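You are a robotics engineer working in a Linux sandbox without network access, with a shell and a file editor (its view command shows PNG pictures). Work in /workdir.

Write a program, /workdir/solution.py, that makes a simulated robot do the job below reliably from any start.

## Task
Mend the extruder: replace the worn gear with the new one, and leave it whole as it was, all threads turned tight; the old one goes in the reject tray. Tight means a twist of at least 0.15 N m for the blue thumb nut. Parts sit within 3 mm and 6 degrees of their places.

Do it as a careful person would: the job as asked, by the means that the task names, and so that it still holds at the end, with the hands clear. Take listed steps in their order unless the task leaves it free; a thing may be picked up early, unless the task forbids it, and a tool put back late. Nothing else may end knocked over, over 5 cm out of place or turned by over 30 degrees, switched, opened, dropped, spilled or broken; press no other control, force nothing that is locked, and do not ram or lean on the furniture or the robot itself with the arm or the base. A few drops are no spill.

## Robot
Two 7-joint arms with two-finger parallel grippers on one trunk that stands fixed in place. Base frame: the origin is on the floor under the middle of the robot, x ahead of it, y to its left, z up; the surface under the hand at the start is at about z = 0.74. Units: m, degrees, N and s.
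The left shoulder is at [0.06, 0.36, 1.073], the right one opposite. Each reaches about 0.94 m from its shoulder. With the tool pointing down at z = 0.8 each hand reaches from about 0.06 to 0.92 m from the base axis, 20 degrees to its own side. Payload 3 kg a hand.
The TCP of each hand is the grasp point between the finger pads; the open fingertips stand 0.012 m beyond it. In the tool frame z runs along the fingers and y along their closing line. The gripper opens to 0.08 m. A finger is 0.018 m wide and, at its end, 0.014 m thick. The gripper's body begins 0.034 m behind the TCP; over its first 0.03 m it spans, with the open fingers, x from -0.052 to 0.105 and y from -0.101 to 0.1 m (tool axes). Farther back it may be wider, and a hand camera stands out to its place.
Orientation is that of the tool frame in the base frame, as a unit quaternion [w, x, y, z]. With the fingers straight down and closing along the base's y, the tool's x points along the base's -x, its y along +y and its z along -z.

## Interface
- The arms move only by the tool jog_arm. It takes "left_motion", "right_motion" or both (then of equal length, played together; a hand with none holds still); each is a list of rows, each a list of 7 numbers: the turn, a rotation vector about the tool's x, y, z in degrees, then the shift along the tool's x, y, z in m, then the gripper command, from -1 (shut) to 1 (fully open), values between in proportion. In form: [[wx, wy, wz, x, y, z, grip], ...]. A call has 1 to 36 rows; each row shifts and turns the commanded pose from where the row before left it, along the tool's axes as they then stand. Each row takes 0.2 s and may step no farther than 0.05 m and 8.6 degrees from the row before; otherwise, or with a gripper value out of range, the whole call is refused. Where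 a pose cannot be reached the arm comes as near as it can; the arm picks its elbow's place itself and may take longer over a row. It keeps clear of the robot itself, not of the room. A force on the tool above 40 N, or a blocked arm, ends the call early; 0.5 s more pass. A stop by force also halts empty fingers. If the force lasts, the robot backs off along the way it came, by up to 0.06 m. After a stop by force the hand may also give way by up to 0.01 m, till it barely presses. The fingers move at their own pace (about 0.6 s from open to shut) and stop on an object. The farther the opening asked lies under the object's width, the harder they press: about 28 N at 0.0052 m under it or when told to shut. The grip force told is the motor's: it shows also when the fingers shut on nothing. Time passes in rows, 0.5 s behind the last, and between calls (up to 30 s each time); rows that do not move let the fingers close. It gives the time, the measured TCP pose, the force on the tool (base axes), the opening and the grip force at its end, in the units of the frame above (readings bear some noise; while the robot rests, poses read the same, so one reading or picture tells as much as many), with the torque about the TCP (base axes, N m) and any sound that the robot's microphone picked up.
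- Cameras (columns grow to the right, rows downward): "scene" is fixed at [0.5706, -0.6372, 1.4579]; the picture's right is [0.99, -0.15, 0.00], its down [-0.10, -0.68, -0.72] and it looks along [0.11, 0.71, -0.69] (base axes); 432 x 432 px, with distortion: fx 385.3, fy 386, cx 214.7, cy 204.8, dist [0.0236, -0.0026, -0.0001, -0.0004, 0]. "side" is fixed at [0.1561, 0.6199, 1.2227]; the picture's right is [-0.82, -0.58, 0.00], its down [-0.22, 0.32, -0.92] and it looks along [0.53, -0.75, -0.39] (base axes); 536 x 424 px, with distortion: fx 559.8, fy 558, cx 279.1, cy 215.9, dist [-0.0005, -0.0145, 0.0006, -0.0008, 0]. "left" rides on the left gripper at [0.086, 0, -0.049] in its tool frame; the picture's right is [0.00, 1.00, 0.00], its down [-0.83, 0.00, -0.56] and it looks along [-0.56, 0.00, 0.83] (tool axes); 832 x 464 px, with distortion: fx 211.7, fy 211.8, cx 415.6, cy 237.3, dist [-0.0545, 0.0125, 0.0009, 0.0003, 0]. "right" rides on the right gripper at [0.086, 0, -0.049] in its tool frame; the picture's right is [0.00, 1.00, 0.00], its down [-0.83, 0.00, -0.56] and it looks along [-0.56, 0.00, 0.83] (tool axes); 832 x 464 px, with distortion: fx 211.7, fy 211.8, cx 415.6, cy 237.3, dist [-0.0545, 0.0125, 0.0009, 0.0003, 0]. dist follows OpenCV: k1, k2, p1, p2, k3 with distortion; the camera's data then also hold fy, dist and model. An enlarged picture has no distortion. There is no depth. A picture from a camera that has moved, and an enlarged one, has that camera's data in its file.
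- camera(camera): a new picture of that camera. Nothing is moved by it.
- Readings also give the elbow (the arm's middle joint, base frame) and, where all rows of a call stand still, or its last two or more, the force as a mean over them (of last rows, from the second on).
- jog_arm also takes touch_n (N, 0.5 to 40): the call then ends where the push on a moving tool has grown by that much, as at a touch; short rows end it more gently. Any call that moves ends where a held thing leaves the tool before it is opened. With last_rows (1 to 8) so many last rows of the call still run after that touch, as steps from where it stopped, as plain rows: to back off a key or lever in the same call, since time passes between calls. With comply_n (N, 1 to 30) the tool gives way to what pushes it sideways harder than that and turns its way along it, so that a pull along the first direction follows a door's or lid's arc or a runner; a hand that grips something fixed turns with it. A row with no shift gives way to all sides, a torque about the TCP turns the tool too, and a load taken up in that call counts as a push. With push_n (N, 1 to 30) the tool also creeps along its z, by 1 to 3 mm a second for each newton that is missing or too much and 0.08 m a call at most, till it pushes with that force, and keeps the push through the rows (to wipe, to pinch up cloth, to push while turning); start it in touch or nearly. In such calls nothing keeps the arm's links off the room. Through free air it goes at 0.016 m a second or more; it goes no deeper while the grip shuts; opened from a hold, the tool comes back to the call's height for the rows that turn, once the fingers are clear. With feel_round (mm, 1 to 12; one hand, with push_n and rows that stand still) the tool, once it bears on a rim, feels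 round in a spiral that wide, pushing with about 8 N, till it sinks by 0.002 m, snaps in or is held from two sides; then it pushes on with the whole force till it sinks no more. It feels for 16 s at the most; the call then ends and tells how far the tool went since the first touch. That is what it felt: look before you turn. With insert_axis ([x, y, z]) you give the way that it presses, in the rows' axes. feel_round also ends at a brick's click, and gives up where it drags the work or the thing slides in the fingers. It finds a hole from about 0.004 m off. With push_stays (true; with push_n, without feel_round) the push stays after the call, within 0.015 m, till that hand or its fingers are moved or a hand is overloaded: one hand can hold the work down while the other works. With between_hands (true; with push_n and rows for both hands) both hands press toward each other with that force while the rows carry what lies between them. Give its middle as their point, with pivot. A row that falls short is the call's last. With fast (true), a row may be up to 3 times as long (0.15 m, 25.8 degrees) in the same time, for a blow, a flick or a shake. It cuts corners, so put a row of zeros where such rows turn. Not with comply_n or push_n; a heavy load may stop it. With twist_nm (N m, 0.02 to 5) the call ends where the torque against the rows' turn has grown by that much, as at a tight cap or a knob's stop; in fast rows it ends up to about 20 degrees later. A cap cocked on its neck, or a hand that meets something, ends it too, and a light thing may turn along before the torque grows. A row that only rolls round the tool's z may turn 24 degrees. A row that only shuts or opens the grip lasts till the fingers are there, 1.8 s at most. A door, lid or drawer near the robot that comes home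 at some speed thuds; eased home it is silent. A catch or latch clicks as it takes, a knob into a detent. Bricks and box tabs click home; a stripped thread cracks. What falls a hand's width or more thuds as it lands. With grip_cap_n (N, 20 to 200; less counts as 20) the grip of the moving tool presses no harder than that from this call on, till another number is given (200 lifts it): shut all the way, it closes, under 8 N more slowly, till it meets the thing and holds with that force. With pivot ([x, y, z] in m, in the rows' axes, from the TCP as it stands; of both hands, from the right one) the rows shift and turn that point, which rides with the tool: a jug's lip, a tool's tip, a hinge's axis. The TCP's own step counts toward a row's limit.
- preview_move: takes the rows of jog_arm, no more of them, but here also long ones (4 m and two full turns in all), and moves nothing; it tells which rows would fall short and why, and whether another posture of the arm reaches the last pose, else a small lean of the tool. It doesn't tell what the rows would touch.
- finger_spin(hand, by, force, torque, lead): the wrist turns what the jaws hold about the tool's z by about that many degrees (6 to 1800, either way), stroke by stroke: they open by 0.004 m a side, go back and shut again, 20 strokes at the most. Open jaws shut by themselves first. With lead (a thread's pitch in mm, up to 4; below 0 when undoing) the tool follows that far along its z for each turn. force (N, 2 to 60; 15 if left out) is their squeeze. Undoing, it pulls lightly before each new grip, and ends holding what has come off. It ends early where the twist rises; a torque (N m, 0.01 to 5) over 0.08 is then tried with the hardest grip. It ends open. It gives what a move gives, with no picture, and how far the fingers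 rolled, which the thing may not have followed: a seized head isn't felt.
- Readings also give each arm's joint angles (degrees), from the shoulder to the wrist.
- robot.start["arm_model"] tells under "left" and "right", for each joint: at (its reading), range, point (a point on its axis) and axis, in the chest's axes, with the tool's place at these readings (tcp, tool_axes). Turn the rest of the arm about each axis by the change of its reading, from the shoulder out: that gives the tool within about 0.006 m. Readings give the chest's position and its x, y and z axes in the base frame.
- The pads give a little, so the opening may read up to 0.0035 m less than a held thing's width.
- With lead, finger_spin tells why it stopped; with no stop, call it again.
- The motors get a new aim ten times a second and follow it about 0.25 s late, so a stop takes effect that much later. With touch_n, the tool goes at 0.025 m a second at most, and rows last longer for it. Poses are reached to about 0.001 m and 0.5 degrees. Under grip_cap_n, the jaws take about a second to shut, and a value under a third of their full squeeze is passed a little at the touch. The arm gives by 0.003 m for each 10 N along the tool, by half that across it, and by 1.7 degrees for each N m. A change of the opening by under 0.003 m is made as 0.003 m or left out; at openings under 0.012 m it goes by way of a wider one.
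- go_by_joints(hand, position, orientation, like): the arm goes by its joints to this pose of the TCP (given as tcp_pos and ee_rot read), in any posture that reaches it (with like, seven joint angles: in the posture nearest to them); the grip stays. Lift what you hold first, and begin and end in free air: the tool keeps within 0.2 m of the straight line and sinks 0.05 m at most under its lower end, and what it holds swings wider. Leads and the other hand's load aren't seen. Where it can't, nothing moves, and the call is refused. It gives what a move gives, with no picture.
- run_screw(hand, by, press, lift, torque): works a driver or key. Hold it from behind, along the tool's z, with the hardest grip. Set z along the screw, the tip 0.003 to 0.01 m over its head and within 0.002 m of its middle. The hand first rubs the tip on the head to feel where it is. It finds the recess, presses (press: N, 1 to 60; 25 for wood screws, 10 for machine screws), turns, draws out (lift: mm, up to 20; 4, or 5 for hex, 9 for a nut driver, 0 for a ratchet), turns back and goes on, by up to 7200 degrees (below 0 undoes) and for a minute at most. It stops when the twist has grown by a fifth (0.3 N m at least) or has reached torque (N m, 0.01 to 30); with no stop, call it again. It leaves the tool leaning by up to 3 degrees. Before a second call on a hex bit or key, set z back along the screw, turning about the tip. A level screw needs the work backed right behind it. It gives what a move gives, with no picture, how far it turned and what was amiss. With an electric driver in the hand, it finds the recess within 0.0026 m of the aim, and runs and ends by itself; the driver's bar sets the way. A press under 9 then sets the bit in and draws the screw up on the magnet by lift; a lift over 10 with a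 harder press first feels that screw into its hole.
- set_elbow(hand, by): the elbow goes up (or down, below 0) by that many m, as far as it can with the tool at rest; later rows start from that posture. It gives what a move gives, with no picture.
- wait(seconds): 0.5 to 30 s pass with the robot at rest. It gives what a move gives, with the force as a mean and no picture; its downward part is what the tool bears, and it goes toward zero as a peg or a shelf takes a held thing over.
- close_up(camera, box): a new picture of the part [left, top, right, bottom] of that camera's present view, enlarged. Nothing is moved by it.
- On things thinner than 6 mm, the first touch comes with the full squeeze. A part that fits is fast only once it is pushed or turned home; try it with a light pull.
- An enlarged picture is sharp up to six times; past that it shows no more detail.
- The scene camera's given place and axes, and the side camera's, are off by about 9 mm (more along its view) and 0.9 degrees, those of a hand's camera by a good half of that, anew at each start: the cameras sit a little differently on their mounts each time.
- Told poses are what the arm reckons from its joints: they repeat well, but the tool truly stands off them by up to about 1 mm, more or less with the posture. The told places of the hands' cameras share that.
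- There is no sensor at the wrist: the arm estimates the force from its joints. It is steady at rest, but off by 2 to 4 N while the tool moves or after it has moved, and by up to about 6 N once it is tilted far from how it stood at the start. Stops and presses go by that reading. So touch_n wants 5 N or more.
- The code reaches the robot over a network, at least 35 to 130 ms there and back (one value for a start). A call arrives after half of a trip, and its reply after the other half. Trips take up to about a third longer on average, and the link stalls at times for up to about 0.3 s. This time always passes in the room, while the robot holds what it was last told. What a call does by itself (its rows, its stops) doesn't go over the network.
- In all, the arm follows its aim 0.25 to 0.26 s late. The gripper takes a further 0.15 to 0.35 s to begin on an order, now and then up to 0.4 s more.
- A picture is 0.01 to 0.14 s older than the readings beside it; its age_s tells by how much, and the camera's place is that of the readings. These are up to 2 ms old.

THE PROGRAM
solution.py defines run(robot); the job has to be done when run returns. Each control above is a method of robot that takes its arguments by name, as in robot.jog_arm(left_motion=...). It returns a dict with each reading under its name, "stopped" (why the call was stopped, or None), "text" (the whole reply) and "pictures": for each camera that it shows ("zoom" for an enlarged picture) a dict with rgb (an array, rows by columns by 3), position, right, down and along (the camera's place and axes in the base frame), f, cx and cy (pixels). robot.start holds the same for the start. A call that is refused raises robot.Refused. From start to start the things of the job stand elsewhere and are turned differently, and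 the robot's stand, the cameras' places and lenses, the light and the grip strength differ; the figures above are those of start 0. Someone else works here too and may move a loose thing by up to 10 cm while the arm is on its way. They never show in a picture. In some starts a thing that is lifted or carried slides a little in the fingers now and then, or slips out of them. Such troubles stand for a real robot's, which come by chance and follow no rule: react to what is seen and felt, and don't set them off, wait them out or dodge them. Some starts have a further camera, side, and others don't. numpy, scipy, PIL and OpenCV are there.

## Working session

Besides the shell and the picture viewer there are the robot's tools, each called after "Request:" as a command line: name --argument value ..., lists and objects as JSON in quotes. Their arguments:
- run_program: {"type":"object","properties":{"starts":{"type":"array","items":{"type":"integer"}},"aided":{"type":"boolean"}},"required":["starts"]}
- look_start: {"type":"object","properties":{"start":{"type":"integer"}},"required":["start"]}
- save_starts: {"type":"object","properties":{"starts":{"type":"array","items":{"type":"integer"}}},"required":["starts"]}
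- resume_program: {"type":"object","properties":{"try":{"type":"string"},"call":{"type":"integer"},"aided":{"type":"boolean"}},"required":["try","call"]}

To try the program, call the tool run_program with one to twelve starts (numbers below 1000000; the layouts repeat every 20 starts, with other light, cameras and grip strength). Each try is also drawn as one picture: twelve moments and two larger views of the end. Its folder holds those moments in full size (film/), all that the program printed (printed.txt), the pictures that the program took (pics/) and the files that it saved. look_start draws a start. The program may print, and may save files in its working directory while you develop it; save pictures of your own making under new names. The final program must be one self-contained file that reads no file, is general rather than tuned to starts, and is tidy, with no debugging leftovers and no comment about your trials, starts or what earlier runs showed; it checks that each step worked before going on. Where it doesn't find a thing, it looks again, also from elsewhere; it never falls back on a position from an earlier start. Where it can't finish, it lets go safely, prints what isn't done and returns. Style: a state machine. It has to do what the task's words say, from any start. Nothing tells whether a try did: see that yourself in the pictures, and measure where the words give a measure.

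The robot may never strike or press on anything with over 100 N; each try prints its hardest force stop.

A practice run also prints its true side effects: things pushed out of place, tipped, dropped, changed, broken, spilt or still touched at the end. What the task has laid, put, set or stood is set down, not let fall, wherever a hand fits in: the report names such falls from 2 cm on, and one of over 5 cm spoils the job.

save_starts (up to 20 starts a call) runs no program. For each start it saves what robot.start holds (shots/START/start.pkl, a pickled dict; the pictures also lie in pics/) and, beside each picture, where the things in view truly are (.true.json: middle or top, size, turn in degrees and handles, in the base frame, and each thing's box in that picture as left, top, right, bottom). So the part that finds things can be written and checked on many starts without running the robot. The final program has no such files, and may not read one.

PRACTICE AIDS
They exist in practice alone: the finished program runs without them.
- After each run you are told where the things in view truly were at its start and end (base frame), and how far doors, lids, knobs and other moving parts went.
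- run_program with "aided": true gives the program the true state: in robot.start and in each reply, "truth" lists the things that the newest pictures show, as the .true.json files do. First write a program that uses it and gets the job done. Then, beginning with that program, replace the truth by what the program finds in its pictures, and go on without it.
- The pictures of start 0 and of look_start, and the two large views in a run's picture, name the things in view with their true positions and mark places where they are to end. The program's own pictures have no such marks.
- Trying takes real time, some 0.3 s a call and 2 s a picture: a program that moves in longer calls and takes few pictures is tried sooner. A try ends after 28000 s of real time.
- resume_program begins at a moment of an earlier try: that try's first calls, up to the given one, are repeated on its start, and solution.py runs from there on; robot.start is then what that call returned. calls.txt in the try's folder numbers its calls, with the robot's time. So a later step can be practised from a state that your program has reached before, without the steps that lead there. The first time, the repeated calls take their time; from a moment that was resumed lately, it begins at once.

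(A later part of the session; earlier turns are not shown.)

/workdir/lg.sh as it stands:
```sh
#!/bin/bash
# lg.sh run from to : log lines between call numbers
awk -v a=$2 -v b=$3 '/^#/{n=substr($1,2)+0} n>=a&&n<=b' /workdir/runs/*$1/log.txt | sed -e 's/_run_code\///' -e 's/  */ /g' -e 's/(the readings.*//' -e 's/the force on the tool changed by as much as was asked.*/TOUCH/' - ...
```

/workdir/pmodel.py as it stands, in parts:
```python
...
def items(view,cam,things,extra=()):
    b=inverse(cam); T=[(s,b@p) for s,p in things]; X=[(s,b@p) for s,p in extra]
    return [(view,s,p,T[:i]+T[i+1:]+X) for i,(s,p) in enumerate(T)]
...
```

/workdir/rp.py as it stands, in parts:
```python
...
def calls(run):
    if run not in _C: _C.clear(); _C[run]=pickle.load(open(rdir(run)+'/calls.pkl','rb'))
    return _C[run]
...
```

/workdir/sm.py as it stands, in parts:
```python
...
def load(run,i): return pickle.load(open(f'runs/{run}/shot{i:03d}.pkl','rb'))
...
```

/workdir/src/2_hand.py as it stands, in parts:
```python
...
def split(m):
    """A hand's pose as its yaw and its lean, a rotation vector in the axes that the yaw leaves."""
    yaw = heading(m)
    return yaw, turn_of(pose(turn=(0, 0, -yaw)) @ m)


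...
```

```bash
cd /workdir && ./lg.sh 015_start21 76 112 | grep -v sup; echo; ./lg.sh 015_start21 196 236 | grep -v 'sup'
```

```text
#76 132s regrip_nut/reach/go l [585.0, 3.8, 853.9] y-179.7 j7 -126.8 F [-0.1, 0.8, -0.4] Mz 0.08 op 0.0351 0.0 
#77 133s regrip_nut/close_on/grip l [585.0, 3.8, 853.9] y-179.8 j7 -126.8 F [-0.1, 0.7, -0.4] Mz 0.08 op 0.023 41.4 
#78 136s take_off/unscrew/turn_nut l [585.6, 4.2, 856.0] y60.4 j7 90.4 F [-0.7, 0.4, -1.4] Mz -0.1 op 0.023 40.9 
#79 137s unscrew/comes_up/shift l [585.4, 4.0, 857.7] y60.1 j7 90.2 F [0.4, 0.5, -0.8] Mz -0.02 op 0.023 40.7 
#80 138s unscrew/comes_up/shift l [585.3, 4.0, 855.1] y60.1 j7 90.2 F [0.0, 0.4, 0.2] Mz 0.12 op 0.023 40.6 
#81 141s take_off/unscrew/regrip_nut l [585.0, 3.5, 855.7] y179.7 j7 -127.8 F [-1.4, -0.1, -0.6] Mz 0.02 op 0.0351 0.0 
#82 142s regrip_nut/reach/go l [585.0, 4.0, 853.8] y-179.4 j7 -127.0 F [-0.8, 0.0, -1.0] Mz 0.07 op 0.0351 0.0 
#83 143s regrip_nut/close_on/grip l [585.0, 4.0, 853.8] y-179.4 j7 -127.0 F [-0.9, 0.1, -0.9] Mz 0.08 op 0.023 40.8 
#84 146s take_off/unscrew/turn_nut l [585.5, 3.8, 854.4] y60.9 j7 90.5 F [-1.1, 0.1, 0.5] Mz 0.1 op 0.023 41.1 
#85 147s unscrew/comes_up/shift l [585.6, 4.3, 857.4] y60.8 j7 90.4 F [-0.7, -0.3, 0.5] Mz -0.08 op 0.023 41.2 
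#86 149s take_off/lift/feel l [585.0, 4.7, 888.7] y60.8 j7 90.9 F [0.9, 1.1, -0.6] Mz -0.05 op 0.023 41.2 
== park thumb nut attempts 0
#87 park/check_grip/look close_up [349, 276, 487, 369]
 > check_grip None thumb nut err [-0.3 -0.5 0.6] yaw 60.8/-89.0 tilt 0.2/0 at [0.585, 0.005, 0.881] local [-0.3 0.1 0.4] [-0. -0.2 -0. ]
#88 154s park/travel/go l [501.1, 169.3, 888.2] y-83.4 j7 -58.2 F [0.4, 0.8, 1.3] Mz 0.04 op 0.0 31.4 the held thing left the tool; the commanded pose is now the heard: thud
!! park Mishap the thumb nut slipped from the fingers
== recover thumb nut attempts 1
#89 155s recover/grip l [501.0, 169.5, 888.5] y-83.4 j7 -58.1 F [0.2, 0.6, 1.4] Mz -0.15 op 0.0121 0.0 
#90 156s recover/rise/go l [500.6, 169.5, 903.3] y-83.4 j7 -58.5 F [-0.5, -0.1, 0.3] Mz 0.03 op 0.0121 0.0 
#91 158s _run_module_as_main/recover r [449.5, -399.7, 1097.4] y0.1 j7 -3.4 F [1.0, 0.7, 1.9] Mz 0.03 op 0.08 0.2 
== search thumb nut attempts 1
#92 159s search/travel/go l [585.6, 49.4, 903.7] y-89.9 j7 -55.4 F [-2.7, 0.0, -0.5] Mz 0.12 op 0.0796 0.1 
#93 search/find_extruder/look close_up [348, 105, 486, 301]
 > find_extruder None extruder err [ 0.1 -0.7 0.6] yaw -89.7/-90.0 tilt 0.0/0 at [0.585, 0.05, 0.799]
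#94 search/see_on_pin/look close_up [347, 259, 485, 337]
 > see_on_pin False thumb nut at [501.2 169.7 881.1] known False truth [([0.585, 0.096, 0.841], 0), ([0.506, 0.161, 0.755], 0)] seat [455.2 169.7 788.1]
#95 161s look_down_on/travel/go l [501.0, 150.3, 959.3] y-90.0 j7 -64.5 F [-1.8, 0.6, -1.2] Mz 0.0 op 0.0796 0.1 
#96 search/look_down_on/look close_up [299, 39, 536, 236]
#97 search/spot/look close_up [352, 130, 491, 207]
 > spot True thumb nut err [1. 0.1 0.8] yaw -90.0/-178.0 tilt 0.0/0 at [0.506, 0.161, 0.755]
== pick_up thumb nut attempts 1
#98 164s pick_up/travel/go l [507.4, 160.8, 888.8] y-60.3 j7 -34.7 F [-0.9, 0.9, 0.2] Mz 0.13 op 0.0378 0.0 
#99 168s pick_up/approach/feel l [507.1, 160.3, 808.5] y-59.9 j7 -31.0 F [-1.9, 0.5, 0.6] Mz 0.06 op 0.0378 0.1 
#100 pick_up/see_loose/look close_up [348, 198, 487, 314]
 > see_loose True thumb nut err [0.5 0.3 0.8] yaw -90.0/-178.0 tilt 0.0/0 at [0.506, 0.161, 0.755]
#101 170s close_on/approach/feel l [506.6, 161.5, 783.2] y-59.9 j7 -30.1 F [-0.8, 2.0, 1.7] Mz 0.2 op 0.0378 0.0 
#102 171s close_on/approach/feel l [507.0, 161.3, 763.0] y-59.9 j7 -29.5 F [-2.1, 3.9, -0.6] Mz 0.04 op 0.0378 0.1 
#103 172s close_on/reach/go l [506.2, 161.7, 763.3] y-59.9 j7 -30.1 F [-0.3, 3.2, 0.0] Mz 0.03 op 0.0378 0.2 
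#104 173s close_on/reach/go l [506.1, 160.7, 763.8] y-59.9 j7 -29.7 F [-0.9, 2.8, 0.6] Mz 0.06 op 0.0378 0.3 
#105 174s close_on/reach/go l [507.1, 161.0, 763.6] y-60.4 j7 -29.5 F [0.1, 2.3, 0.8] Mz 0.01 op 0.0378 0.1 
#106 175s close_on/close_on/grip l [507.0, 161.0, 763.5] y-60.4 j7 -29.5 F [0.1, 2.3, 0.9] Mz 0.0 op 0.023 41.3 
#107 181s pick_up/lift/feel l [506.5, 161.3, 888.4] y-60.4 j7 -34.2 F [-0.5, 0.4, -0.6] Mz 0.0 op 0.023 41.2 
== park thumb nut attempts 1
#108 park/check_grip/look close_up [349, 276, 487, 368]
 > check_grip None thumb nut err [ 0.4 -0.7 1.4] yaw -60.4/-178.0 tilt 0.7/4 at [0.506, 0.162, 0.88] local [-0.1 -0.1 0.5] [ 0.4 -0.5 0. ]
#109 183s park/travel/go l [496.0, 177.8, 888.3] y-89.6 j7 -65.0 F [0.7, 0.3, 0.0] Mz -0.02 op 0.0 31.9 the held thing left the tool; the commanded pose is now the heard: thud
!! park Mishap the thumb nut slipped from the fingers
== recover thumb nut attempts 2
#110 184s recover/grip l [496.0, 177.9, 888.4] y-89.6 j7 -65.0 F [0.7, 0.3, 0.0] Mz 0.0 op 0.0121 0.0 
#111 185s recover/rise/go l [495.8, 177.9, 903.3] y-89.6 j7 -65.7 F [-0.9, 0.9, 0.5] Mz -0.05 op 0.0121 0.1 
#112 187s _run_module_as_main/recover r [449.5, -399.7, 1097.4] y0.1 j7 -3.4 F [-0.3, 1.2, 0.5] Mz -0.01 op 0.08 0.0 
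== search thumb nut attempts 2

#196 324s close_on/reach/go l [585.5, 51.3, 839.0] y-89.8 j7 -52.5 F [0.1, -1.0, 0.9] Mz -0.1 op 0.0499 0.1 
#197 325s close_on/reach/go l [584.5, 51.1, 840.1] y-89.8 j7 -52.4 F [0.5, -0.8, 0.5] Mz 0.09 op 0.0499 0.0 
#198 327s close_on/close_on/grip l [584.5, 51.1, 840.0] y-89.8 j7 -52.4 F [0.4, -0.8, 0.6] Mz 0.07 op 0.0351 41.2 
#199 330s take_off/lift/feel l [584.8, 50.7, 887.8] y-89.8 j7 -53.6 F [-0.8, 0.5, -1.0] Mz -0.09 op 0.0351 41.0 
== park cover attempts 0
#200 park/check_grip/look close_up [336, 171, 505, 401]
 > check_grip None cover err [-0.2 -1.1 1. ] yaw -89.7/-90.0 tilt 0.2/0 at [0.585, 0.052, 0.877] local [-0.2 0. -0.8] [-0.1 -0.1 0.1]
#201 333s park/travel/go l [476.8, 309.9, 889.1] y-89.8 j7 -83.3 F [-1.1, 0.9, 0.0] Mz -0.1 op 0.0351 41.1 
#202 park/look close_up [428, 84, 596, 299]
#203 335s park/travel/go l [562.4, 309.9, 888.2] y-90.0 j7 -82.1 F [-2.3, 0.9, 1.6] Mz 0.0 op 0.0351 41.2 
#204 339s set_down/approach/feel l [562.4, 309.9, 796.8] y-90.0 j7 -79.9 F [-0.8, 0.5, 0.8] Mz -0.02 op 0.0 0.0 the held thing left the tool; the commanded pose is now the
!! park Mishap the cover slipped from the fingers
== recover cover attempts 1
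#205 340s recover/grip l [562.4, 309.8, 797.1] y-90.0 j7 -79.9 F [-1.2, 0.6, 0.5] Mz -0.01 op 0.0121 0.1 
#206 343s recover/rise/go l [562.1, 310.4, 903.2] y-90.0 j7 -82.8 F [-1.3, 0.6, 1.6] Mz -0.09 op 0.0121 0.1 
#207 344s _run_module_as_main/recover r [449.4, -399.5, 1097.2] y0.1 j7 -3.4 F [0.8, 0.2, 0.6] Mz 0.07 op 0.08 0.0 
== search cover attempts 1
#208 346s search/travel/go l [585.2, 51.3, 903.3] y-89.7 j7 -53.6 F [-0.9, -0.4, 1.3] Mz 0.0 op 0.0796 0.0 
#209 search/find_extruder/look close_up [348, 105, 487, 302]
 > find_extruder None extruder err [-0. -0.3 0.5] yaw -89.8/-90.0 tilt 0.0/0 at [0.585, 0.052, 0.799]
#210 search/see_on_pin/look close_up [349, 138, 488, 332]
 > see_on_pin True cover err [ 22.7 -259.4 79.5] yaw -89.7/-90.0 tilt 0.0/0 at [0.562, 0.311, 0.752] seat [ 0.1 -0.3 0.9]
== take_off cover attempts 1
#211 348s take_off/travel/go l [585.3, 51.8, 903.3] y-89.7 j7 -53.7 F [-1.0, -0.5, 1.0] Mz -0.03 op 0.0495 0.0 
#212 take_off/find_extruder/look close_up [348, 106, 486, 302]
 > find_extruder None extruder err [-0.1 -0.5 0.5] yaw -89.8/-90.0 tilt 0.0/0 at [0.585, 0.052, 0.799]
#213 take_off/see_on_pin/look close_up [349, 139, 487, 333]
 > see_on_pin True cover err [ 22.7 -259.6 79.1] yaw -89.7/-90.0 tilt 0.2/0 at [0.562, 0.311, 0.752] seat [ 0.1 -0.2 0.6]
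#214 349s take_off/travel/go l [584.1, 52.2, 888.8] y-89.7 j7 -53.3 F [0.0, 0.6, -0.5] Mz 0.01 op 0.0495 0.1 
#215 351s close_on/approach/feel l [585.6, 51.3, 873.1] y-90.0 j7 -53.0 F [-0.3, 0.3, -0.2] Mz 0.15 op 0.0495 0.0 
#216 352s close_on/reach/go l [584.7, 51.8, 872.8] y-90.0 j7 -53.0 F [-0.6, -0.2, -0.1] Mz 0.06 op 0.0495 0.0 
#217 354s close_on/approach/feel l [584.7, 51.0, 839.7] y-89.7 j7 -51.5 F [-1.3, 1.3, 1.9] Mz -0.03 op 0.0495 0.2 
#218 355s close_on/reach/go l [584.7, 51.0, 839.5] y-89.7 j7 -52.0 F [-1.0, 1.5, 1.9] Mz 0.07 op 0.0495 0.1 
#219 356s close_on/reach/go l [584.6, 51.9, 840.8] y-89.7 j7 -51.5 F [-0.4, 1.2, 1.3] Mz -0.02 op 0.0495 0.2 
#220 357s close_on/reach/go l [584.7, 51.0, 839.6] y-89.7 j7 -52.0 F [-0.8, 1.0, -0.6] Mz 0.04 op 0.0495 0.0 
#221 358s close_on/close_on/grip l [584.7, 51.0, 839.6] y-89.7 j7 -51.9 F [-1.1, 1.1, -0.5] Mz 0.03 op 0.0074 41.6 
!! take_off Mishap the fingers did not close on the cover
== recover cover attempts 2
#222 359s recover/grip l [584.8, 51.0, 839.7] y-89.7 j7 -51.9 F [-0.8, 1.0, -0.5] Mz 0.02 op 0.0195 0.0 
#223 361s recover/rise/go l [584.8, 51.4, 903.4] y-89.7 j7 -53.6 F [-1.0, 0.9, 1.4] Mz -0.11 op 0.0195 0.2 
#224 363s _run_module_as_main/recover r [449.4, -399.5, 1097.2] y0.1 j7 -3.4 F [0.1, 0.1, 0.4] Mz -0.03 op 0.08 0.0 
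== take_off cover attempts 2
#225 364s take_off/travel/go l [584.8, 51.3, 903.4] y-89.7 j7 -53.6 F [-1.1, 0.9, 1.3] Mz -0.11 op 0.0503 0.0 
#226 take_off/find_extruder/look close_up [348, 105, 487, 301]
 > find_extruder None extruder err [-0.1 -0.3 0.5] yaw -89.8/-90.0 tilt 0.0/0 at [0.585, 0.052, 0.799]
#227 take_off/see_on_pin/look close_up [350, 138, 489, 332]
 > see_on_pin True cover err [ 22.6 -259.4 79.1] yaw -89.7/-90.0 tilt 0.3/0 at [0.562, 0.311, 0.752] seat [ 0. -0.3 0.6]
#228 365s take_off/travel/go l [584.7, 51.5, 888.7] y-89.7 j7 -52.5 F [0.2, 0.9, 0.5] Mz 0.1 op 0.0503 0.1 
#229 366s close_on/approach/feel l [585.0, 52.2, 872.9] y-89.7 j7 -52.8 F [-0.2, 1.7, -0.8] Mz 0.03 op 0.0503 0.1 
#230 367s close_on/reach/go l [584.1, 50.8, 872.8] y-89.7 j7 -52.6 F [0.4, 2.2, -1.2] Mz 0.03 op 0.0503 0.0 
#231 368s close_on/reach/go l [584.9, 51.9, 872.8] y-89.7 j7 -52.8 F [-0.4, 2.5, -1.4] Mz -0.01 op 0.0503 0.0 
#232 370s close_on/approach/feel l [584.3, 51.6, 839.1] y-90.0 j7 -51.7 F [-1.9, 2.0, 1.0] Mz 0.08 op 0.0503 0.0 
#233 371s close_on/reach/go l [585.4, 52.3, 840.2] y-90.0 j7 -51.8 F [-2.1, 2.2, 0.5] Mz -0.06 op 0.0503 0.1 
#234 372s close_on/reach/go l [584.5, 51.9, 840.0] y-89.5 j7 -51.3 F [-2.1, 1.6, 1.0] Mz -0.02 op 0.0503 0.0 
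#235 374s close_on/close_on/grip l [584.7, 51.8, 840.0] y-89.5 j7 -51.6 F [-1.4, 2.9, 2.3] Mz -0.07 op 0.0074 40.8 
!! take_off Mishap the fingers did not close on the cover
== recover cover attempts 3
#236 375s recover/grip l [584.7, 51.7, 840.1] y-89.5 j7 -51.5 F [-1.9, 2.2, 1.6] Mz -0.01 op 0.0195 0.0 
```

```bash
cd /workdir && ./lg.sh 015_start36 444 462 200| grep -v sup; echo; ./lg.sh 015_start18 68 80 | grep -v sup; python3 - <<'E'
import pickle
L=pickle.load(open('/workdir/runs/015_start36/calls.pkl','rb'))
for n in (453,454,455,456): print(n,L[n][1], L[n][2]['text'][:900],'\n')
E
```

```text
#444 fit/check_grip/look close_up [362, 281, 500, 374]
 > check_grip None thumb nut err [ 0.4 -0.3 0.7] yaw -88.9/-118.0 tilt 0.8/1 at [0.486, 0.103, 0.896] local [ 0.3 -0.1 -0.1] [ 0.2 -0.6 0. ]
#445 661s fit/travel/go l [486.5, 58.4, 888.5] y-89.4 j7 -17.2 F [-1.9, -1.8, 2.1] Mz -0.12 op 0.023 35.7 
#446 663s fit/approach/feel l [487.0, 58.0, 857.2] y-89.4 j7 -15.6 F [-2.4, -0.8, 2.7] Mz -0.17 op 0.023 36.0 
#447 664s fit/reach/go l [485.5, 57.7, 857.1] y-89.4 j7 -15.4 F [-2.3, -1.4, 2.1] Mz -0.05 op 0.023 36.2 
#448 664s fit/reach/go l [486.6, 58.1, 858.2] y-88.9 j7 -14.9 F [-2.1, -0.8, 1.6] Mz -0.11 op 0.023 36.4 
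#449 666s fit/reach/go l [486.0, 58.6, 857.0] y-89.4 j7 -15.6 F [-1.8, -0.8, 1.3] Mz 0.02 op 0.023 36.3 
#450 667s fit/start_thread/feel l [486.5, 57.7, 854.0] y-89.5 j7 -15.4 F [-2.4, -1.0, 0.4] Mz 0.01 op 0.023 35.8 TOUCH
#451 668s fit/start_thread l [486.4, 57.4, 853.6] y150.8 j7 -129.3 F [-3.1, -0.3, 1.8] Mz -0.01 op 0.023 35.3 
#452 670s start_thread/comes_up/shift l [486.0, 58.0, 854.3] y150.8 j7 -129.5 F [-2.0, 0.0, -9.6] Mz -0.04 op 0.023 35.9 
#453 671s start_thread/comes_up/shift l [485.7, 57.3, 853.5] y150.8 j7 -129.4 F [-2.7, -0.4, 0.6] Mz -0.05 op 0.023 35.7 
#454 674s fit/tighten/regrip_nut l [486.7, 59.1, 855.2] y60.3 j7 119.4 F [-1.6, -1.3, 1.9] Mz -0.18 op 0.035 0.0 
#455 675s regrip_nut/reach/go l [486.2, 59.1, 855.6] y59.8 j7 119.2 F [-1.4, -0.9, 2.4] Mz -0.07 op 0.035 0.1 
#456 676s regrip_nut/reach/go l [486.6, 59.9, 855.5] y60.4 j7 119.5 F [-1.8, -1.1, 1.6] Mz -0.14 op 0.035 0.1 
#457 677s regrip_nut/reach/go l [486.2, 59.2, 855.3] y60.4 j7 119.6 F [-2.1, -1.2, 1.8] Mz -0.14 op 0.035 0.0 
!! fit Mishap the left hand does not get to its aim
== recover thumb nut attempts 1
#458 678s recover/grip l [486.2, 59.2, 855.3] y60.4 j7 119.4 F [-2.6, -0.2, 1.9] Mz -0.26 op 0.047 0.1 
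#459 680s recover/rise/go l [485.3, 57.3, 901.4] y60.4 j7 114.4 F [-3.4, -0.5, 0.3] Mz -0.25 op 0.047 0.1 
#460 682s _run_module_as_main/recover r [448.2, -400.2, 1097.9] y89.8 j7 -88.5 F [0.6, -0.8, 0.5] Mz -0.06 op 0.0319 0.0 
== take_off thumb nut attempts 1
#461 686s take_off/travel/go l [485.9, 103.5, 904.0] y-89.0 j7 -20.9 F [-2.5, -1.7, -1.3] Mz -0.27 op 0.0379 0.0 
#462 take_off/find_extruder/look close_up [353, 105, 492, 304]
 > find_extruder None extruder err [0.4 0.7 0.4] yaw -89.5/-90.0 tilt 0.0/0 at [0.485, 0.103, 0.799]

#68 123s take_off/unscrew/turn_nut l [634.1, 102.4, 853.7] y59.8 j7 77.1 F [-0.3, -2.0, -3.7] Mz 0.09 op 0.0229 36.8 
#69 124s unscrew/comes_up/shift l [634.2, 102.6, 853.9] y59.8 j7 77.0 F [0.1, -1.7, -6.5] Mz 0.09 op 0.0229 37.0 
#70 125s unscrew/comes_up/shift l [634.2, 102.4, 853.7] y59.8 j7 77.1 F [-1.7, -2.3, -1.0] Mz 0.06 op 0.0229 37.3 
#71 128s take_off/unscrew/regrip_nut l [634.6, 103.9, 854.1] y179.2 j7 -140.0 F [0.4, 0.8, 0.4] Mz 0.11 op 0.0349 0.1 
#72 130s regrip_nut/close_on/grip l [634.6, 103.0, 853.9] y180.0 j7 -139.4 F [-1.1, -0.9, 0.3] Mz 0.09 op 0.0229 37.3 
#73 132s take_off/unscrew/turn_nut l [634.7, 103.1, 856.1] y60.3 j7 77.7 F [-0.6, -1.6, -0.4] Mz 0.03 op 0.0229 37.2 
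#74 133s unscrew/comes_up/shift l [635.3, 103.9, 858.2] y59.9 j7 77.4 F [-0.5, 0.8, -0.3] Mz 0.07 op 0.0229 37.1 
#75 135s take_off/lift/feel l [635.2, 103.5, 888.3] y59.7 j7 78.0 F [-0.5, 0.1, -1.0] Mz 0.0 op 0.0229 37.1 
== park thumb nut attempts 0
#76 park/check_grip/look close_up [331, 272, 470, 366]
 > check_grip None thumb nut err [ 0.2 -0.5 0.4] yaw 59.7/32.0 tilt 0.3/0 at [0.635, 0.104, 0.88] local [-0. -0. -0.4] [ 0. -0.3 -0. ]
#77 138s park/travel/go l [574.0, 221.2, 888.8] y-41.7 j7 -26.4 F [-0.5, 0.8, -1.1] Mz 0.05 op 0.0 28.7 the held thing left the tool; the commanded pose is now the heard: thud
!! park Mishap the thumb nut slipped from the fingers
== recover thumb nut attempts 1
#78 140s recover/grip l [574.0, 221.4, 889.0] y-41.5 j7 -26.3 F [-0.9, 0.9, -0.7] Mz -0.03 op 0.012 0.0 
#79 141s recover/rise/go l [574.3, 221.6, 903.4] y-41.5 j7 -26.3 F [-0.5, 1.5, 0.2] Mz 0.0 op 0.012 0.0 
#80 142s _run_module_as_main/recover r [449.6, -400.0, 1098.4] y0.1 j7 -0.4 F [-0.4, -1.1, 0.1] Mz 0.06 op 0.08 0.1 
== search thumb nut attempts 1
453 {'left_motion': [[0.0, 0.0, 0.0, -2.9024645962285956e-06, 7.556002874479402e-07, 0.0014999970015861612, -1.0], [0.0, 0.0, 0.0, -2.9024645962285956e-06, 7.556002874479402e-07, 0.0014999970015861612, -1.0], [0.0, 0.0, 0.0, -2.9024645962285956e-06, 7.556002874479402e-07, 0.0014999970015861612, -1.0]]} time_s: 670.8
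left_tcp_pos: [0.4857, 0.0573, 0.8535]
left_ee_rot: [-0.001, 0.968, -0.252, 0.001]
left_wrist_force: [-2.7, -0.4, 0.6]
left_moment: [0.06, -0.4, -0.05]
left_opening: 0.023
left_finger_force: 35.7
left_joint angles: [140.9, -59.8, -103.4, 127.1, -71.8, 62.6, -129.4]
left_elbow: [0.33, 0.476, 1.215]
right_tcp_pos: [0.4482, -0.4001, 1.0979]
right_ee_rot: [0.001, -0.706, 0.708, -0.002]
right_wrist_force: [-0.4, 0.2, 1.5]
right_moment: [0.25, 0.15, -0.06]
right_opening: 0.0319
right_finger_force: 0.1
right_joint angles: [11.2, -30.3, -15.3, 143.7, -8.5, 65.7, -88.5]
right_elbow: [-0.0251, -0.3991, 1.3861]
left joints allow a turn about the tool's z of: [80.0, -260.0]
chest position: [0.0001, 0.0, 1.0732]
chest axes: [[1.0, 0.0, 0.0], [0.0, 1.0, 0.0], [0.0, 0.0, 1.0]] 

454 {'left_motion': [[0.0, 0.0, 0.0, 0.0, 0.0, 0.0, -0.12499999999999989], [0.0, 0.0, -22.49391593084445, 0.0, 0.0, 0.0, -0.12499999999999989], [0.0, 0.0, -22.49391593084445, 0.0, 0.0, 0.0, -0.12499999999999989], [0.0, 0.0, -22.49391593084445, 0.0, 0.0, 0.0, -0.12499999999999989], [0.0, 0.0, -22.49391593084445, 0.0, 0.0, 0.0, -0.12499999999999989], [0.0, 0.0, -22.49391593084445, 0.0, 0.0, 0.0, -0.12499999999999989], [0.0, 0.0, -22.49391593084445, 0.0, 0.0, 0.0, -0.12499999999999989], [0.0, 0.0, -22.49391593084445, 0.0, 0.0, 0.0, -0.12499999999999989], [0.0, 0.0, -22.49391593084445, 0.0, 0.0, 0.0, -0.12499999999999989], [0.0, 0.0, -22.49391593084445, 0.0, 0.0, 0.0, -0.12499999999999989], [0.0, 0.0, -22.49391593084445, 0.0, 0.0, 0.0, -0.12499999999999989], [0.0, 0.0, -22.49391593084445, 0.0, 0.0, 0.0, -0.12499999999999989], [0.0, 0.0, -22.49391593084445, 0.0, 0.0, 0.0, -0.12499999999999989]]} time_s: 674.1
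left_tcp_pos: [0.4867, 0.0591, 0.8552]
left_ee_rot: [-0.005, -0.502, 0.865, -0.001]
left_wrist_force: [-1.6, -1.3, 1.9]
left_moment: [-0.08, -0.43, -0.18]
left_opening: 0.035
left_finger_force: 0.0
left_joint angles: [162.9, -26.7, -129.9, 131.3, -34.7, 36.2, 119.4]
left_elbow: [0.2591, 0.3551, 1.332]
right_tcp_pos: [0.4484, -0.4003, 1.0977]
right_ee_rot: [0.001, -0.706, 0.708, -0.002]
right_wrist_force: [0.4, 0.6, 0.7]
right_moment: [0.02, 0.13, 0.05]
right_opening: 0.0319
right_finger_force: 0.0
right_joint angles: [11.2, -30.3, -15.3, 143.7, -8.5, 65.7, -88.5]
right_elbow: [-0.0251, -0.3991, 1.3861]
left joints allow a turn about the tool's z of: [350.0, 0.0]
chest position: [0.0003, 0.0, 1.0732]
chest axes: [[1.0, 0.0, -0.0002], [0.0, 1.0, 0.0], [0.0002, 0.0, 1.0]] 

455 {'left_motion': [[0.19080197216633873, -0.5521996314018528, -0.485874076571877, 0.0014001432952855941, -0.0003436647988716568, 0.001303307769342399, -0.12499999999999989], [0.0, 0.0, 0.0, 0.0, 0.0, 0.0, -0.12499999999999989]]} time_s: 674.9
left_tcp_pos: [0.4862, 0.0591, 0.8556]
left_ee_rot: [-0.003, -0.499, 0.867, -0.002]
left_wrist_force: [-1.4, -0.9, 2.4]
left_moment: [-0.04, -0.43, -0.07]
left_opening: 0.035
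left_finger_force: 0.1
left_joint angles: [162.8, -26.6, -129.8, 131.4, -34.8, 36.1, 119.2]
left_elbow: [0.2591, 0.3551, 1.332]
left hand out of reach, approached as far as the arm can: row 1 (row 1: joint 1, 7 at its end (1 is at the shoulder); short by 0.004 m and 1.0 degrees)
right_tcp_pos: [0.4482, -0.4002, 1.0979]
right_ee_rot: [0.001, -0.706, 0.708, -0.002]
right_wrist_force: [0.1, 0.2, 0.9]
right_moment: [0.07, 0.14, 0.07]
right_opening: 0.0319
right_finger_force: 0.0
right_joint angles: [11.2, -30.3, -15.3, 143.7, -8.5, 65.7, -88.5]
right_elbow: [-0.0251, -0.3991, 1.3861]
left joints allow a turn about the tool's z of: [350.0, 0.0]
chest position: [0.0001, 0.0, 1.0732]
chest axes: [[1.0, 0.0, 0 

456 {'left_motion': [[-0.02390876362761629, -0.41233313082253376, -0.898100900703798, 0.0011468198021076792, -0.0007810849233381711, 0.0016995199866605137, -0.12499999999999989], [0.0, 0.0, 0.0, 0.0, 0.0, 0.0, -0.12499999999999989]]} time_s: 675.8
left_tcp_pos: [0.4866, 0.0599, 0.8555]
left_ee_rot: [-0.003, -0.503, 0.864, -0.001]
left_wrist_force: [-1.8, -1.1, 1.6]
left_moment: [-0.12, -0.52, -0.14]
left_opening: 0.035
left_finger_force: 0.1
left_joint angles: [162.8, -26.5, -129.9, 131.4, -34.8, 36.1, 119.5]
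left_elbow: [0.2591, 0.3551, 1.332]
right_tcp_pos: [0.4482, -0.4002, 1.0979]
right_ee_rot: [0.001, -0.706, 0.708, -0.002]
right_wrist_force: [0.1, 0.1, 0.6]
right_moment: [0.07, 0.14, 0.07]
right_opening: 0.0319
right_finger_force: 0.0
right_joint angles: [11.2, -30.3, -15.3, 143.7, -8.5, 65.7, -88.5]
right_elbow: [-0.0251, -0.3991, 1.3861]
left joints allow a turn about the tool's z of: [350.0, 0.0]
chest position: [0.0001, 0.0, 1.0732]
chest axes: [[1.0, 0.0, 0.0], [0.0, 1.0, 0.0], [0.0, 0.0, 1.0]] 
```

```bash
cd /workdir && python3 - <<'E'
import pickle,glob,numpy as np
L=pickle.load(open('runs/015_start36/calls.pkl','rb'))
am=L[0][2]['arm_model']['left']
print(am if not isinstance(am,dict) else {k:v for k,v in am.items()})
for d in sorted(glob.glob('runs/015_*')):
    L=pickle.load(open(d+'/calls.pkl','rb'))
    J=np.array([c[2]['left_joint angles'] for c in L if 'left_joint angles' in c[2]])
    R=np.array([c[2]['right_joint angles'] for c in L if 'right_joint angles' in c[2]])
    short=[n for n,c in enumerate(L) if 'out of reach' in c[2].get('text','')]
    print(d[-7:],'min',J.min(0).round().astype(int).tolist(),'max',J.max(0).round().astype(int).tolist(),'short',len(short),short[:5])
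L=pickle.load(open('runs/015_start36/calls.pkl','rb'))
T={int(l.split()[0][1:]):l.split() for l in open('runs/015_start36/log.txt') if l[0]=='#'}
p=None
for n,c in enumerate(L[:460]):
    if 'left_joint angles' in c[2]:
        j=np.array(c[2]['left_joint angles'])
        if p is None or abs(j-p)[[0,2]].max()>14:
            print(n,T.get(n,['','',''])[2],j.round().astype(int).tolist(),c[2]['left_elbow'],c[2]['left_tcp_pos']); p=j
E
```

```text
{'at': [-0.41, -2.75, -0.3, 130.42, -0.04, 52.34, -0.61], 'range': [[-164.0, 164.0], [-99.0, 99.0], [-164.0, 164.0], [6.0, 174.0], [-164.0, 164.0], [-33.0, 179.0], [-209.0, 119.0]], 'point': [[0.06, 0.36, 0.0], [0.06, 0.36, 0.0], [0.0448, 0.3599, 0.3156], [0.1272, 0.3609, 0.3196], [0.4816, 0.3653, 0.1503], [0.4816, 0.3653, 0.1503], [0.5696, 0.3663, 0.0433]], 'axis': [[0.0, 0.0, -1.0], [-0.0072, 1.0, 0.0], [0.048, 0.0003, -0.9988], [-0.0124, 0.9999, -0.0003], [-0.7915, -0.0096, 0.611], [-0.0119, 0.9999, 0.0003], [0.0001, -0.0003, 1.0]], 'slides': [False, False, False, False, False, False, False], 'tcp': [0.5696, 0.3664, -0.0567], 'tool_axes': [[-1.0, -0.0013, 0.0001], [-0.0013, 1.0, 0.0003], [-0.0001, 0.0003, -1.0]]}
start18 min [-19, -29, -13, 49, -27, 25, -188] max [40, 56, 33, 144, 11, 76, 78] short 0 []
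start19 min [-24, -29, -11, 103, -37, 15, -172] max [35, 45, 43, 144, 9, 66, 81] short 0 []
start21 min [-7, -29, -13, 106, -31, 14, -138] max [43, 38, 39, 153, 10, 66, 91] short 0 []
start24 min [0, -34, -43, 111, -21, 6, -185] max [72, 27, 34, 161, 39, 68, 94] short 0 []
start26 min [-10, -29, -16, 96, -34, 16, -167] max [42, 45, 39, 144, 13, 66, 88] short 0 []
start31 min [-6, -30, -25, 111, -25, 11, -178] max [52, 38, 33, 148, 18, 66, 84] short 0 []
start32 min [-8, -29, -17, 88, -32, 16, -164] max [46, 49, 38, 144, 15, 66, 92] short 0 []
start34 min [-11, -29, -12, 73, -35, 28, -165] max [40, 57, 38, 144, 11, 67, 90] short 0 []
start35 min [-4, -29, -25, 99, -32, 12, -167] max [55, 43, 40, 147, 20, 66, 94] short 0 []
start36 min [0, -61, -141, 111, -77, 5, -153] max [164, 38, 26, 164, 54, 76, 120] short 11 [455, 497, 533, 563, 594]
start38 min [-17, -29, -18, 108, -30, 17, -177] max [37, 41, 38, 148, 14, 66, 80] short 0 []
start39 min [-21, -29, -18, 106, -33, 17, -174] max [35, 42, 39, 148, 14, 66, 81] short 0 []
0  [0, -3, 0, 130, 0, 52, -1] [0.1271, 0.361, 1.3932] [0.5694, 0.3666, 1.0163]
2 survey/travel/go [16, 3, 18, 111, -1, 66, 34] [0.1459, 0.31, 1.384] [0.54, 0.0494, 1.0982]
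20 look_down_on/travel/go [18, -9, -5, 148, -1, 41, -76] [0.0912, 0.3571, 1.3979] [0.485, 0.2605, 0.9585]
50 take_off/travel/go [32, 13, 4, 133, -2, 35, -53] [0.1841, 0.277, 1.363] [0.4851, 0.0546, 0.8877]
57 take_off/unscrew/regrip_nut [17, 19, 18, 133, -11, 30, -137] [0.2209, 0.285, 1.347] [0.4845, 0.0546, 0.8481]
60 take_off/unscrew/turn_nut [60, 19, -23, 132, 15, 31, 86] [0.176, 0.2239, 1.3459] [0.4851, 0.0541, 0.8497]
61 take_off/unscrew/regrip_nut [17, 19, 18, 132, -12, 30, -136] [0.22, 0.284, 1.348] [0.4857, 0.054, 0.8498]
63 take_off/unscrew/turn_nut [59, 19, -22, 132, 14, 31, 86] [0.1759, 0.2251, 1.347] [0.4849, 0.0537, 0.8505]
64 take_off/unscrew/regrip_nut [17, 18, 18, 132, -12, 31, -137] [0.2201, 0.285, 1.3481] [0.4854, 0.0541, 0.8508]
66 take_off/unscrew/turn_nut [59, 19, -22, 132, 14, 31, 86] [0.177, 0.2269, 1.348] [0.485, 0.0542, 0.8516]
67 take_off/unscrew/regrip_nut [17, 18, 18, 132, -12, 31, -136] [0.219, 0.2851, 1.348] [0.4849, 0.0541, 0.8513]
69 take_off/unscrew/turn_nut [59, 19, -22, 132, 13, 31, 87] [0.176, 0.2271, 1.3481] [0.4852, 0.0544, 0.852]
70 take_off/unscrew/regrip_nut [17, 18, 18, 133, -11, 31, -137] [0.2171, 0.2852, 1.349] [0.4855, 0.0543, 0.8533]
74 take_off/unscrew/turn_nut [59, 19, -22, 132, 14, 31, 87] [0.1758, 0.2271, 1.3479] [0.4855, 0.0552, 0.8526]
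75 take_off/unscrew/regrip_nut [18, 18, 17, 133, -10, 31, -138] [0.2169, 0.284, 1.3492] [0.485, 0.0547, 0.8529]
77 take_off/unscrew/turn_nut [59, 18, -23, 132, 14, 31, 86] [0.1749, 0.2279, 1.348] [0.4852, 0.0547, 0.8536]
78 take_off/unscrew/regrip_nut [18, 18, 17, 133, -10, 31, -138] [0.216, 0.2841, 1.3502] [0.4847, 0.0552, 0.8538]
81 take_off/unscrew/turn_nut [60, 19, -23, 132, 14, 31, 87] [0.1748, 0.227, 1.348] [0.4851, 0.0539, 0.8535]
84 take_off/unscrew/regrip_nut [17, 18, 18, 132, -10, 31, -137] [0.2169, 0.285, 1.3491] [0.4855, 0.0536, 0.8539]
86 take_off/unscrew/turn_nut [59, 18, -22, 132, 14, 32, 87] [0.176, 0.2281, 1.348] [0.4859, 0.0541, 0.8548]
90 park/travel/go [31, 10, -15, 136, 4, 34, -77] [0.1869, 0.309, 1.3692] [0.5477, 0.2269, 0.8885]
107 take_off/unscrew/regrip_nut [22, 12, 4, 142, -2, 26, -152] [0.192, 0.2989, 1.3649] [0.4847, 0.1467, 0.8485]
109 take_off/unscrew/turn_nut [60, 14, -32, 142, 17, 27, 76] [0.169, 0.2551, 1.3622] [0.4852, 0.1468, 0.8492]
110 take_off/unscrew/regrip_nut [21, 12, 5, 143, -2, 25, -152] [0.192, 0.301, 1.3662] [0.4844, 0.1467, 0.8496]
112 take_off/unscrew/turn_nut [60, 14, -31, 142, 16, 27, 76] [0.1691, 0.2569, 1.3631] [0.485, 0.1468, 0.8506]
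113 take_off/unscrew/regrip_nut [21, 12, 6, 142, -2, 26, -152] [0.192, 0.3011, 1.3661] [0.4844, 0.1455, 0.8505]
115 take_off/unscrew/turn_nut [58, 13, -30, 142, 15, 27, 76] [0.17, 0.26, 1.364] [0.4849, 0.1472, 0.851]
116 take_off/unscrew/regrip_nut [24, 11, 2, 143, 0, 26, -153] [0.1891, 0.2981, 1.366] [0.4845, 0.1466, 0.8511]
118 take_off/unscrew/turn_nut [58, 13, -30, 142, 14, 27, 77] [0.17, 0.2608, 1.364] [0.485, 0.1471, 0.8518]
119 take_off/unscrew/regrip_nut [21, 11, 5, 142, -2, 26, -152] [0.19, 0.3009, 1.3668] [0.4844, 0.146, 0.8523]
122 take_off/unscrew/turn_nut [58, 13, -30, 142, 14, 27, 78] [0.1701, 0.2609, 1.364] [0.4848, 0.1473, 0.8519]
123 take_off/unscrew/regrip_nut [21, 11, 6, 142, -3, 26, -152] [0.19, 0.3021, 1.3671] [0.484, 0.1469, 0.852]
125 take_off/unscrew/turn_nut [57, 13, -29, 142, 13, 27, 77] [0.1701, 0.2631, 1.365] [0.4849, 0.1476, 0.853]
126 take_off/unscrew/regrip_nut [22, 11, 5, 142, -2, 26, -151] [0.1889, 0.301, 1.3669] [0.4839, 0.1468, 0.8532]
128 take_off/unscrew/turn_nut [54, 12, -26, 142, 12, 27, 79] [0.171, 0.2682, 1.3659] [0.4842, 0.1483, 0.8538]
131 take_off/unscrew/regrip_nut [22, 11, 5, 142, -2, 26, -152] [0.188, 0.301, 1.368] [0.484, 0.1464, 0.8543]
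134 take_off/unscrew/turn_nut [57, 13, -29, 142, 14, 28, 78] [0.1691, 0.2628, 1.365] [0.4839, 0.1473, 0.8539]
141 set_down/approach/feel [46, 17, -14, 160, 37, 6, -94] [0.191, 0.251, 1.3518] [0.3852, 0.2261, 0.7681]
144 set_down/rise/go [59, 8, -32, 163, 18, 12, -80] [0.154, 0.2869, 1.377] [0.3855, 0.2262, 0.8077]
159 park/travel/go [58, -8, -55, 157, -15, 29, -73] [0.1169, 0.3959, 1.393] [0.4542, 0.3234, 0.8882]
162 set_down/approach/feel [41, 32, -30, 136, 44, 22, -118] [0.2568, 0.243, 1.3049] [0.541, 0.3247, 0.766]
167 travel/rise/go [59, 12, -53, 141, 17, 33, -97] [0.174, 0.2981, 1.3729] [0.5405, 0.325, 0.8889]
168 take_off/travel/go [78, 10, -46, 138, 12, 36, -67] [0.141, 0.2639, 1.3741] [0.484, 0.102, 0.9031]
184 set_down/approach/feel [51, 21, -24, 154, 54, 11, -114] [0.2029, 0.2381, 1.3401] [0.4211, 0.2626, 0.7655]
187 set_down/rise/go [64, 13, -40, 158, 35, 14, -99] [0.1661, 0.2659, 1.3669] [0.4212, 0.2625, 0.8054]
219 pick_up/travel/go [81, -14, -78, 154, -27, 32, -63] [0.131, 0.4297, 1.384] [0.4609, 0.307, 0.8876]
220 pick_up/approach/feel [128, -19, -129, 152, -43, 22, -52] [0.2041, 0.4401, 1.3549] [0.463, 0.3071, 0.8138]
228 pick_up/lift/feel [83, -18, -82, 154, -33, 33, -59] [0.131, 0.4551, 1.3769] [0.4614, 0.3081, 0.8889]
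229 fit/travel/go [143, -19, -113, 137, -28, 39, -38] [0.2108, 0.3779, 1.3618] [0.4836, 0.1016, 0.9028]
244 pick_up/travel/go [86, -30, -79, 157, -49, 40, -39] [0.1311, 0.5091, 1.3549] [0.4211, 0.2609, 0.8888]
245 pick_up/approach/feel [119, -26, -117, 155, -62, 26, -31] [0.2079, 0.4728, 1.3419] [0.421, 0.2611, 0.8066]
250 pick_up/lift/feel [85, -28, -78, 158, -48, 39, -40] [0.1281, 0.5021, 1.359] [0.4201, 0.2619, 0.889]
251 fit/travel/go [138, -25, -108, 136, -37, 42, -32] [0.2278, 0.407, 1.3489] [0.4846, 0.1017, 0.9032]
256 fit/slide_on/feel [149, -32, -122, 135, -49, 35, -24] [0.2719, 0.407, 1.317] [0.4846, 0.1026, 0.8372]
260 fit/travel/go [138, -25, -108, 136, -37, 43, -32] [0.229, 0.4079, 1.348] [0.4855, 0.1016, 0.903]
263 pick_up/travel/go [108, -27, -106, 139, -42, 41, -56] [0.1858, 0.4922, 1.3441] [0.5398, 0.3248, 0.8888]
264 pick_up/approach/feel [124, -36, -126, 136, -56, 35, -47] [0.24, 0.507, 1.302] [0.5419, 0.3244, 0.807]
274 pick_up/lift/feel [108, -27, -107, 139, -41, 40, -56] [0.185, 0.4902, 1.3449] [0.5402, 0.3252, 0.8886]
275 fit/travel/go [130, -20, -99, 146, -34, 36, -30] [0.199, 0.398, 1.3661] [0.4245, 0.1018, 0.8889]
279 fit/approach/feel [145, -28, -117, 136, -41, 38, -29] [0.2488, 0.4019, 1.3359] [0.4845, 0.1019, 0.8675]
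290 pick_up/travel/go [85, -29, -73, 161, -48, 39, -34] [0.1279, 0.499, 1.3611] [0.3855, 0.2259, 0.8882]
291 pick_up/approach/feel [127, -18, -118, 159, -55, 20, -28] [0.2003, 0.424, 1.361] [0.3856, 0.2261, 0.8086]
295 close_on/approach/feel [140, -29, -134, 154, -77, 22, -12] [0.2539, 0.4471, 1.3211] [0.3852, 0.2255, 0.7626]
298 pick_up/lift/feel [85, -29, -73, 162, -48, 38, -34] [0.127, 0.4998, 1.3612] [0.3855, 0.2266, 0.8881]
299 fit/travel/go [138, -24, -108, 136, -35, 42, -33] [0.2248, 0.4021, 1.351] [0.485, 0.1023, 0.9034]
311 fit/tighten/regrip_nut [160, -16, -136, 142, -23, 28, 103] [0.2141, 0.356, 1.3611] [0.4836, 0.149, 0.8531]
314 fit/tighten/turn_nut [126, -52, -102, 136, -69, 56, -108] [0.278, 0.525, 1.2519] [0.4844, 0.1495, 0.8531]
315 fit/tighten/regrip_nut [151, -19, -128, 141, -30, 31, 109] [0.223, 0.3762, 1.355] [0.4844, 0.1484, 0.853]
317 fit/tighten/turn_nut [126, -52, -103, 136, -70, 56, -107] [0.2789, 0.525, 1.2509] [0.4849, 0.1494, 0.8519]
318 fit/tighten/regrip_nut [152, -19, -129, 141, -30, 31, 110] [0.2242, 0.375, 1.355] [0.484, 0.1481, 0.8527]
320 fit/tighten/turn_nut [126, -53, -103, 136, -70, 56, -107] [0.2789, 0.5258, 1.2489] [0.4844, 0.1494, 0.8516]
321 fit/tighten/regrip_nut [150, -20, -127, 141, -32, 31, 111] [0.2279, 0.3819, 1.3519] [0.4847, 0.1485, 0.8513]
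333 fit/tighten/turn_nut [136, -31, -114, 139, -50, 39, 36] [0.2501, 0.4399, 1.3262] [0.4831, 0.1498, 0.8508]
378 fit/tighten/regrip_nut [150, -20, -128, 141, -33, 31, 111] [0.228, 0.381, 1.3519] [0.4844, 0.149, 0.8503]
380 fit/tighten/turn_nut [126, -54, -103, 137, -71, 57, -107] [0.28, 0.5279, 1.2462] [0.4843, 0.15, 0.8492]
381 fit/tighten/regrip_nut [148, -21, -126, 141, -34, 31, 112] [0.2311, 0.3869, 1.35] [0.4842, 0.1484, 0.8488]
384 fit/tighten/turn_nut [126, -54, -103, 137, -71, 57, -107] [0.2799, 0.528, 1.2449] [0.4844, 0.1501, 0.8488]
385 fit/tighten/regrip_nut [148, -21, -126, 141, -35, 31, 113] [0.2309, 0.3871, 1.35] [0.4836, 0.1489, 0.8485]
410 fit/tighten/turn_nut [134, -34, -112, 139, -54, 41, 28] [0.2559, 0.4529, 1.317] [0.4836, 0.1511, 0.8481]
431 pick_up/travel/go [118, -44, -103, 132, -57, 53, -37] [0.2402, 0.5261, 1.289] [0.5475, 0.2286, 0.8876]
434 close_on/approach/feel [130, -51, -120, 129, -70, 46, -30] [0.2909, 0.5211, 1.238] [0.5485, 0.2273, 0.7839]
441 pick_up/lift/feel [118, -44, -103, 132, -58, 54, -36] [0.2399, 0.5271, 1.288] [0.5469, 0.2273, 0.8884]
445 fit/travel/go [142, -43, -106, 129, -56, 52, -17] [0.291, 0.44, 1.29] [0.4865, 0.0584, 0.8885]
454 fit/tighten/regrip_nut [163, -27, -130, 131, -35, 36, 119] [0.2591, 0.3551, 1.332] [0.4867, 0.0591, 0.8552]
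```

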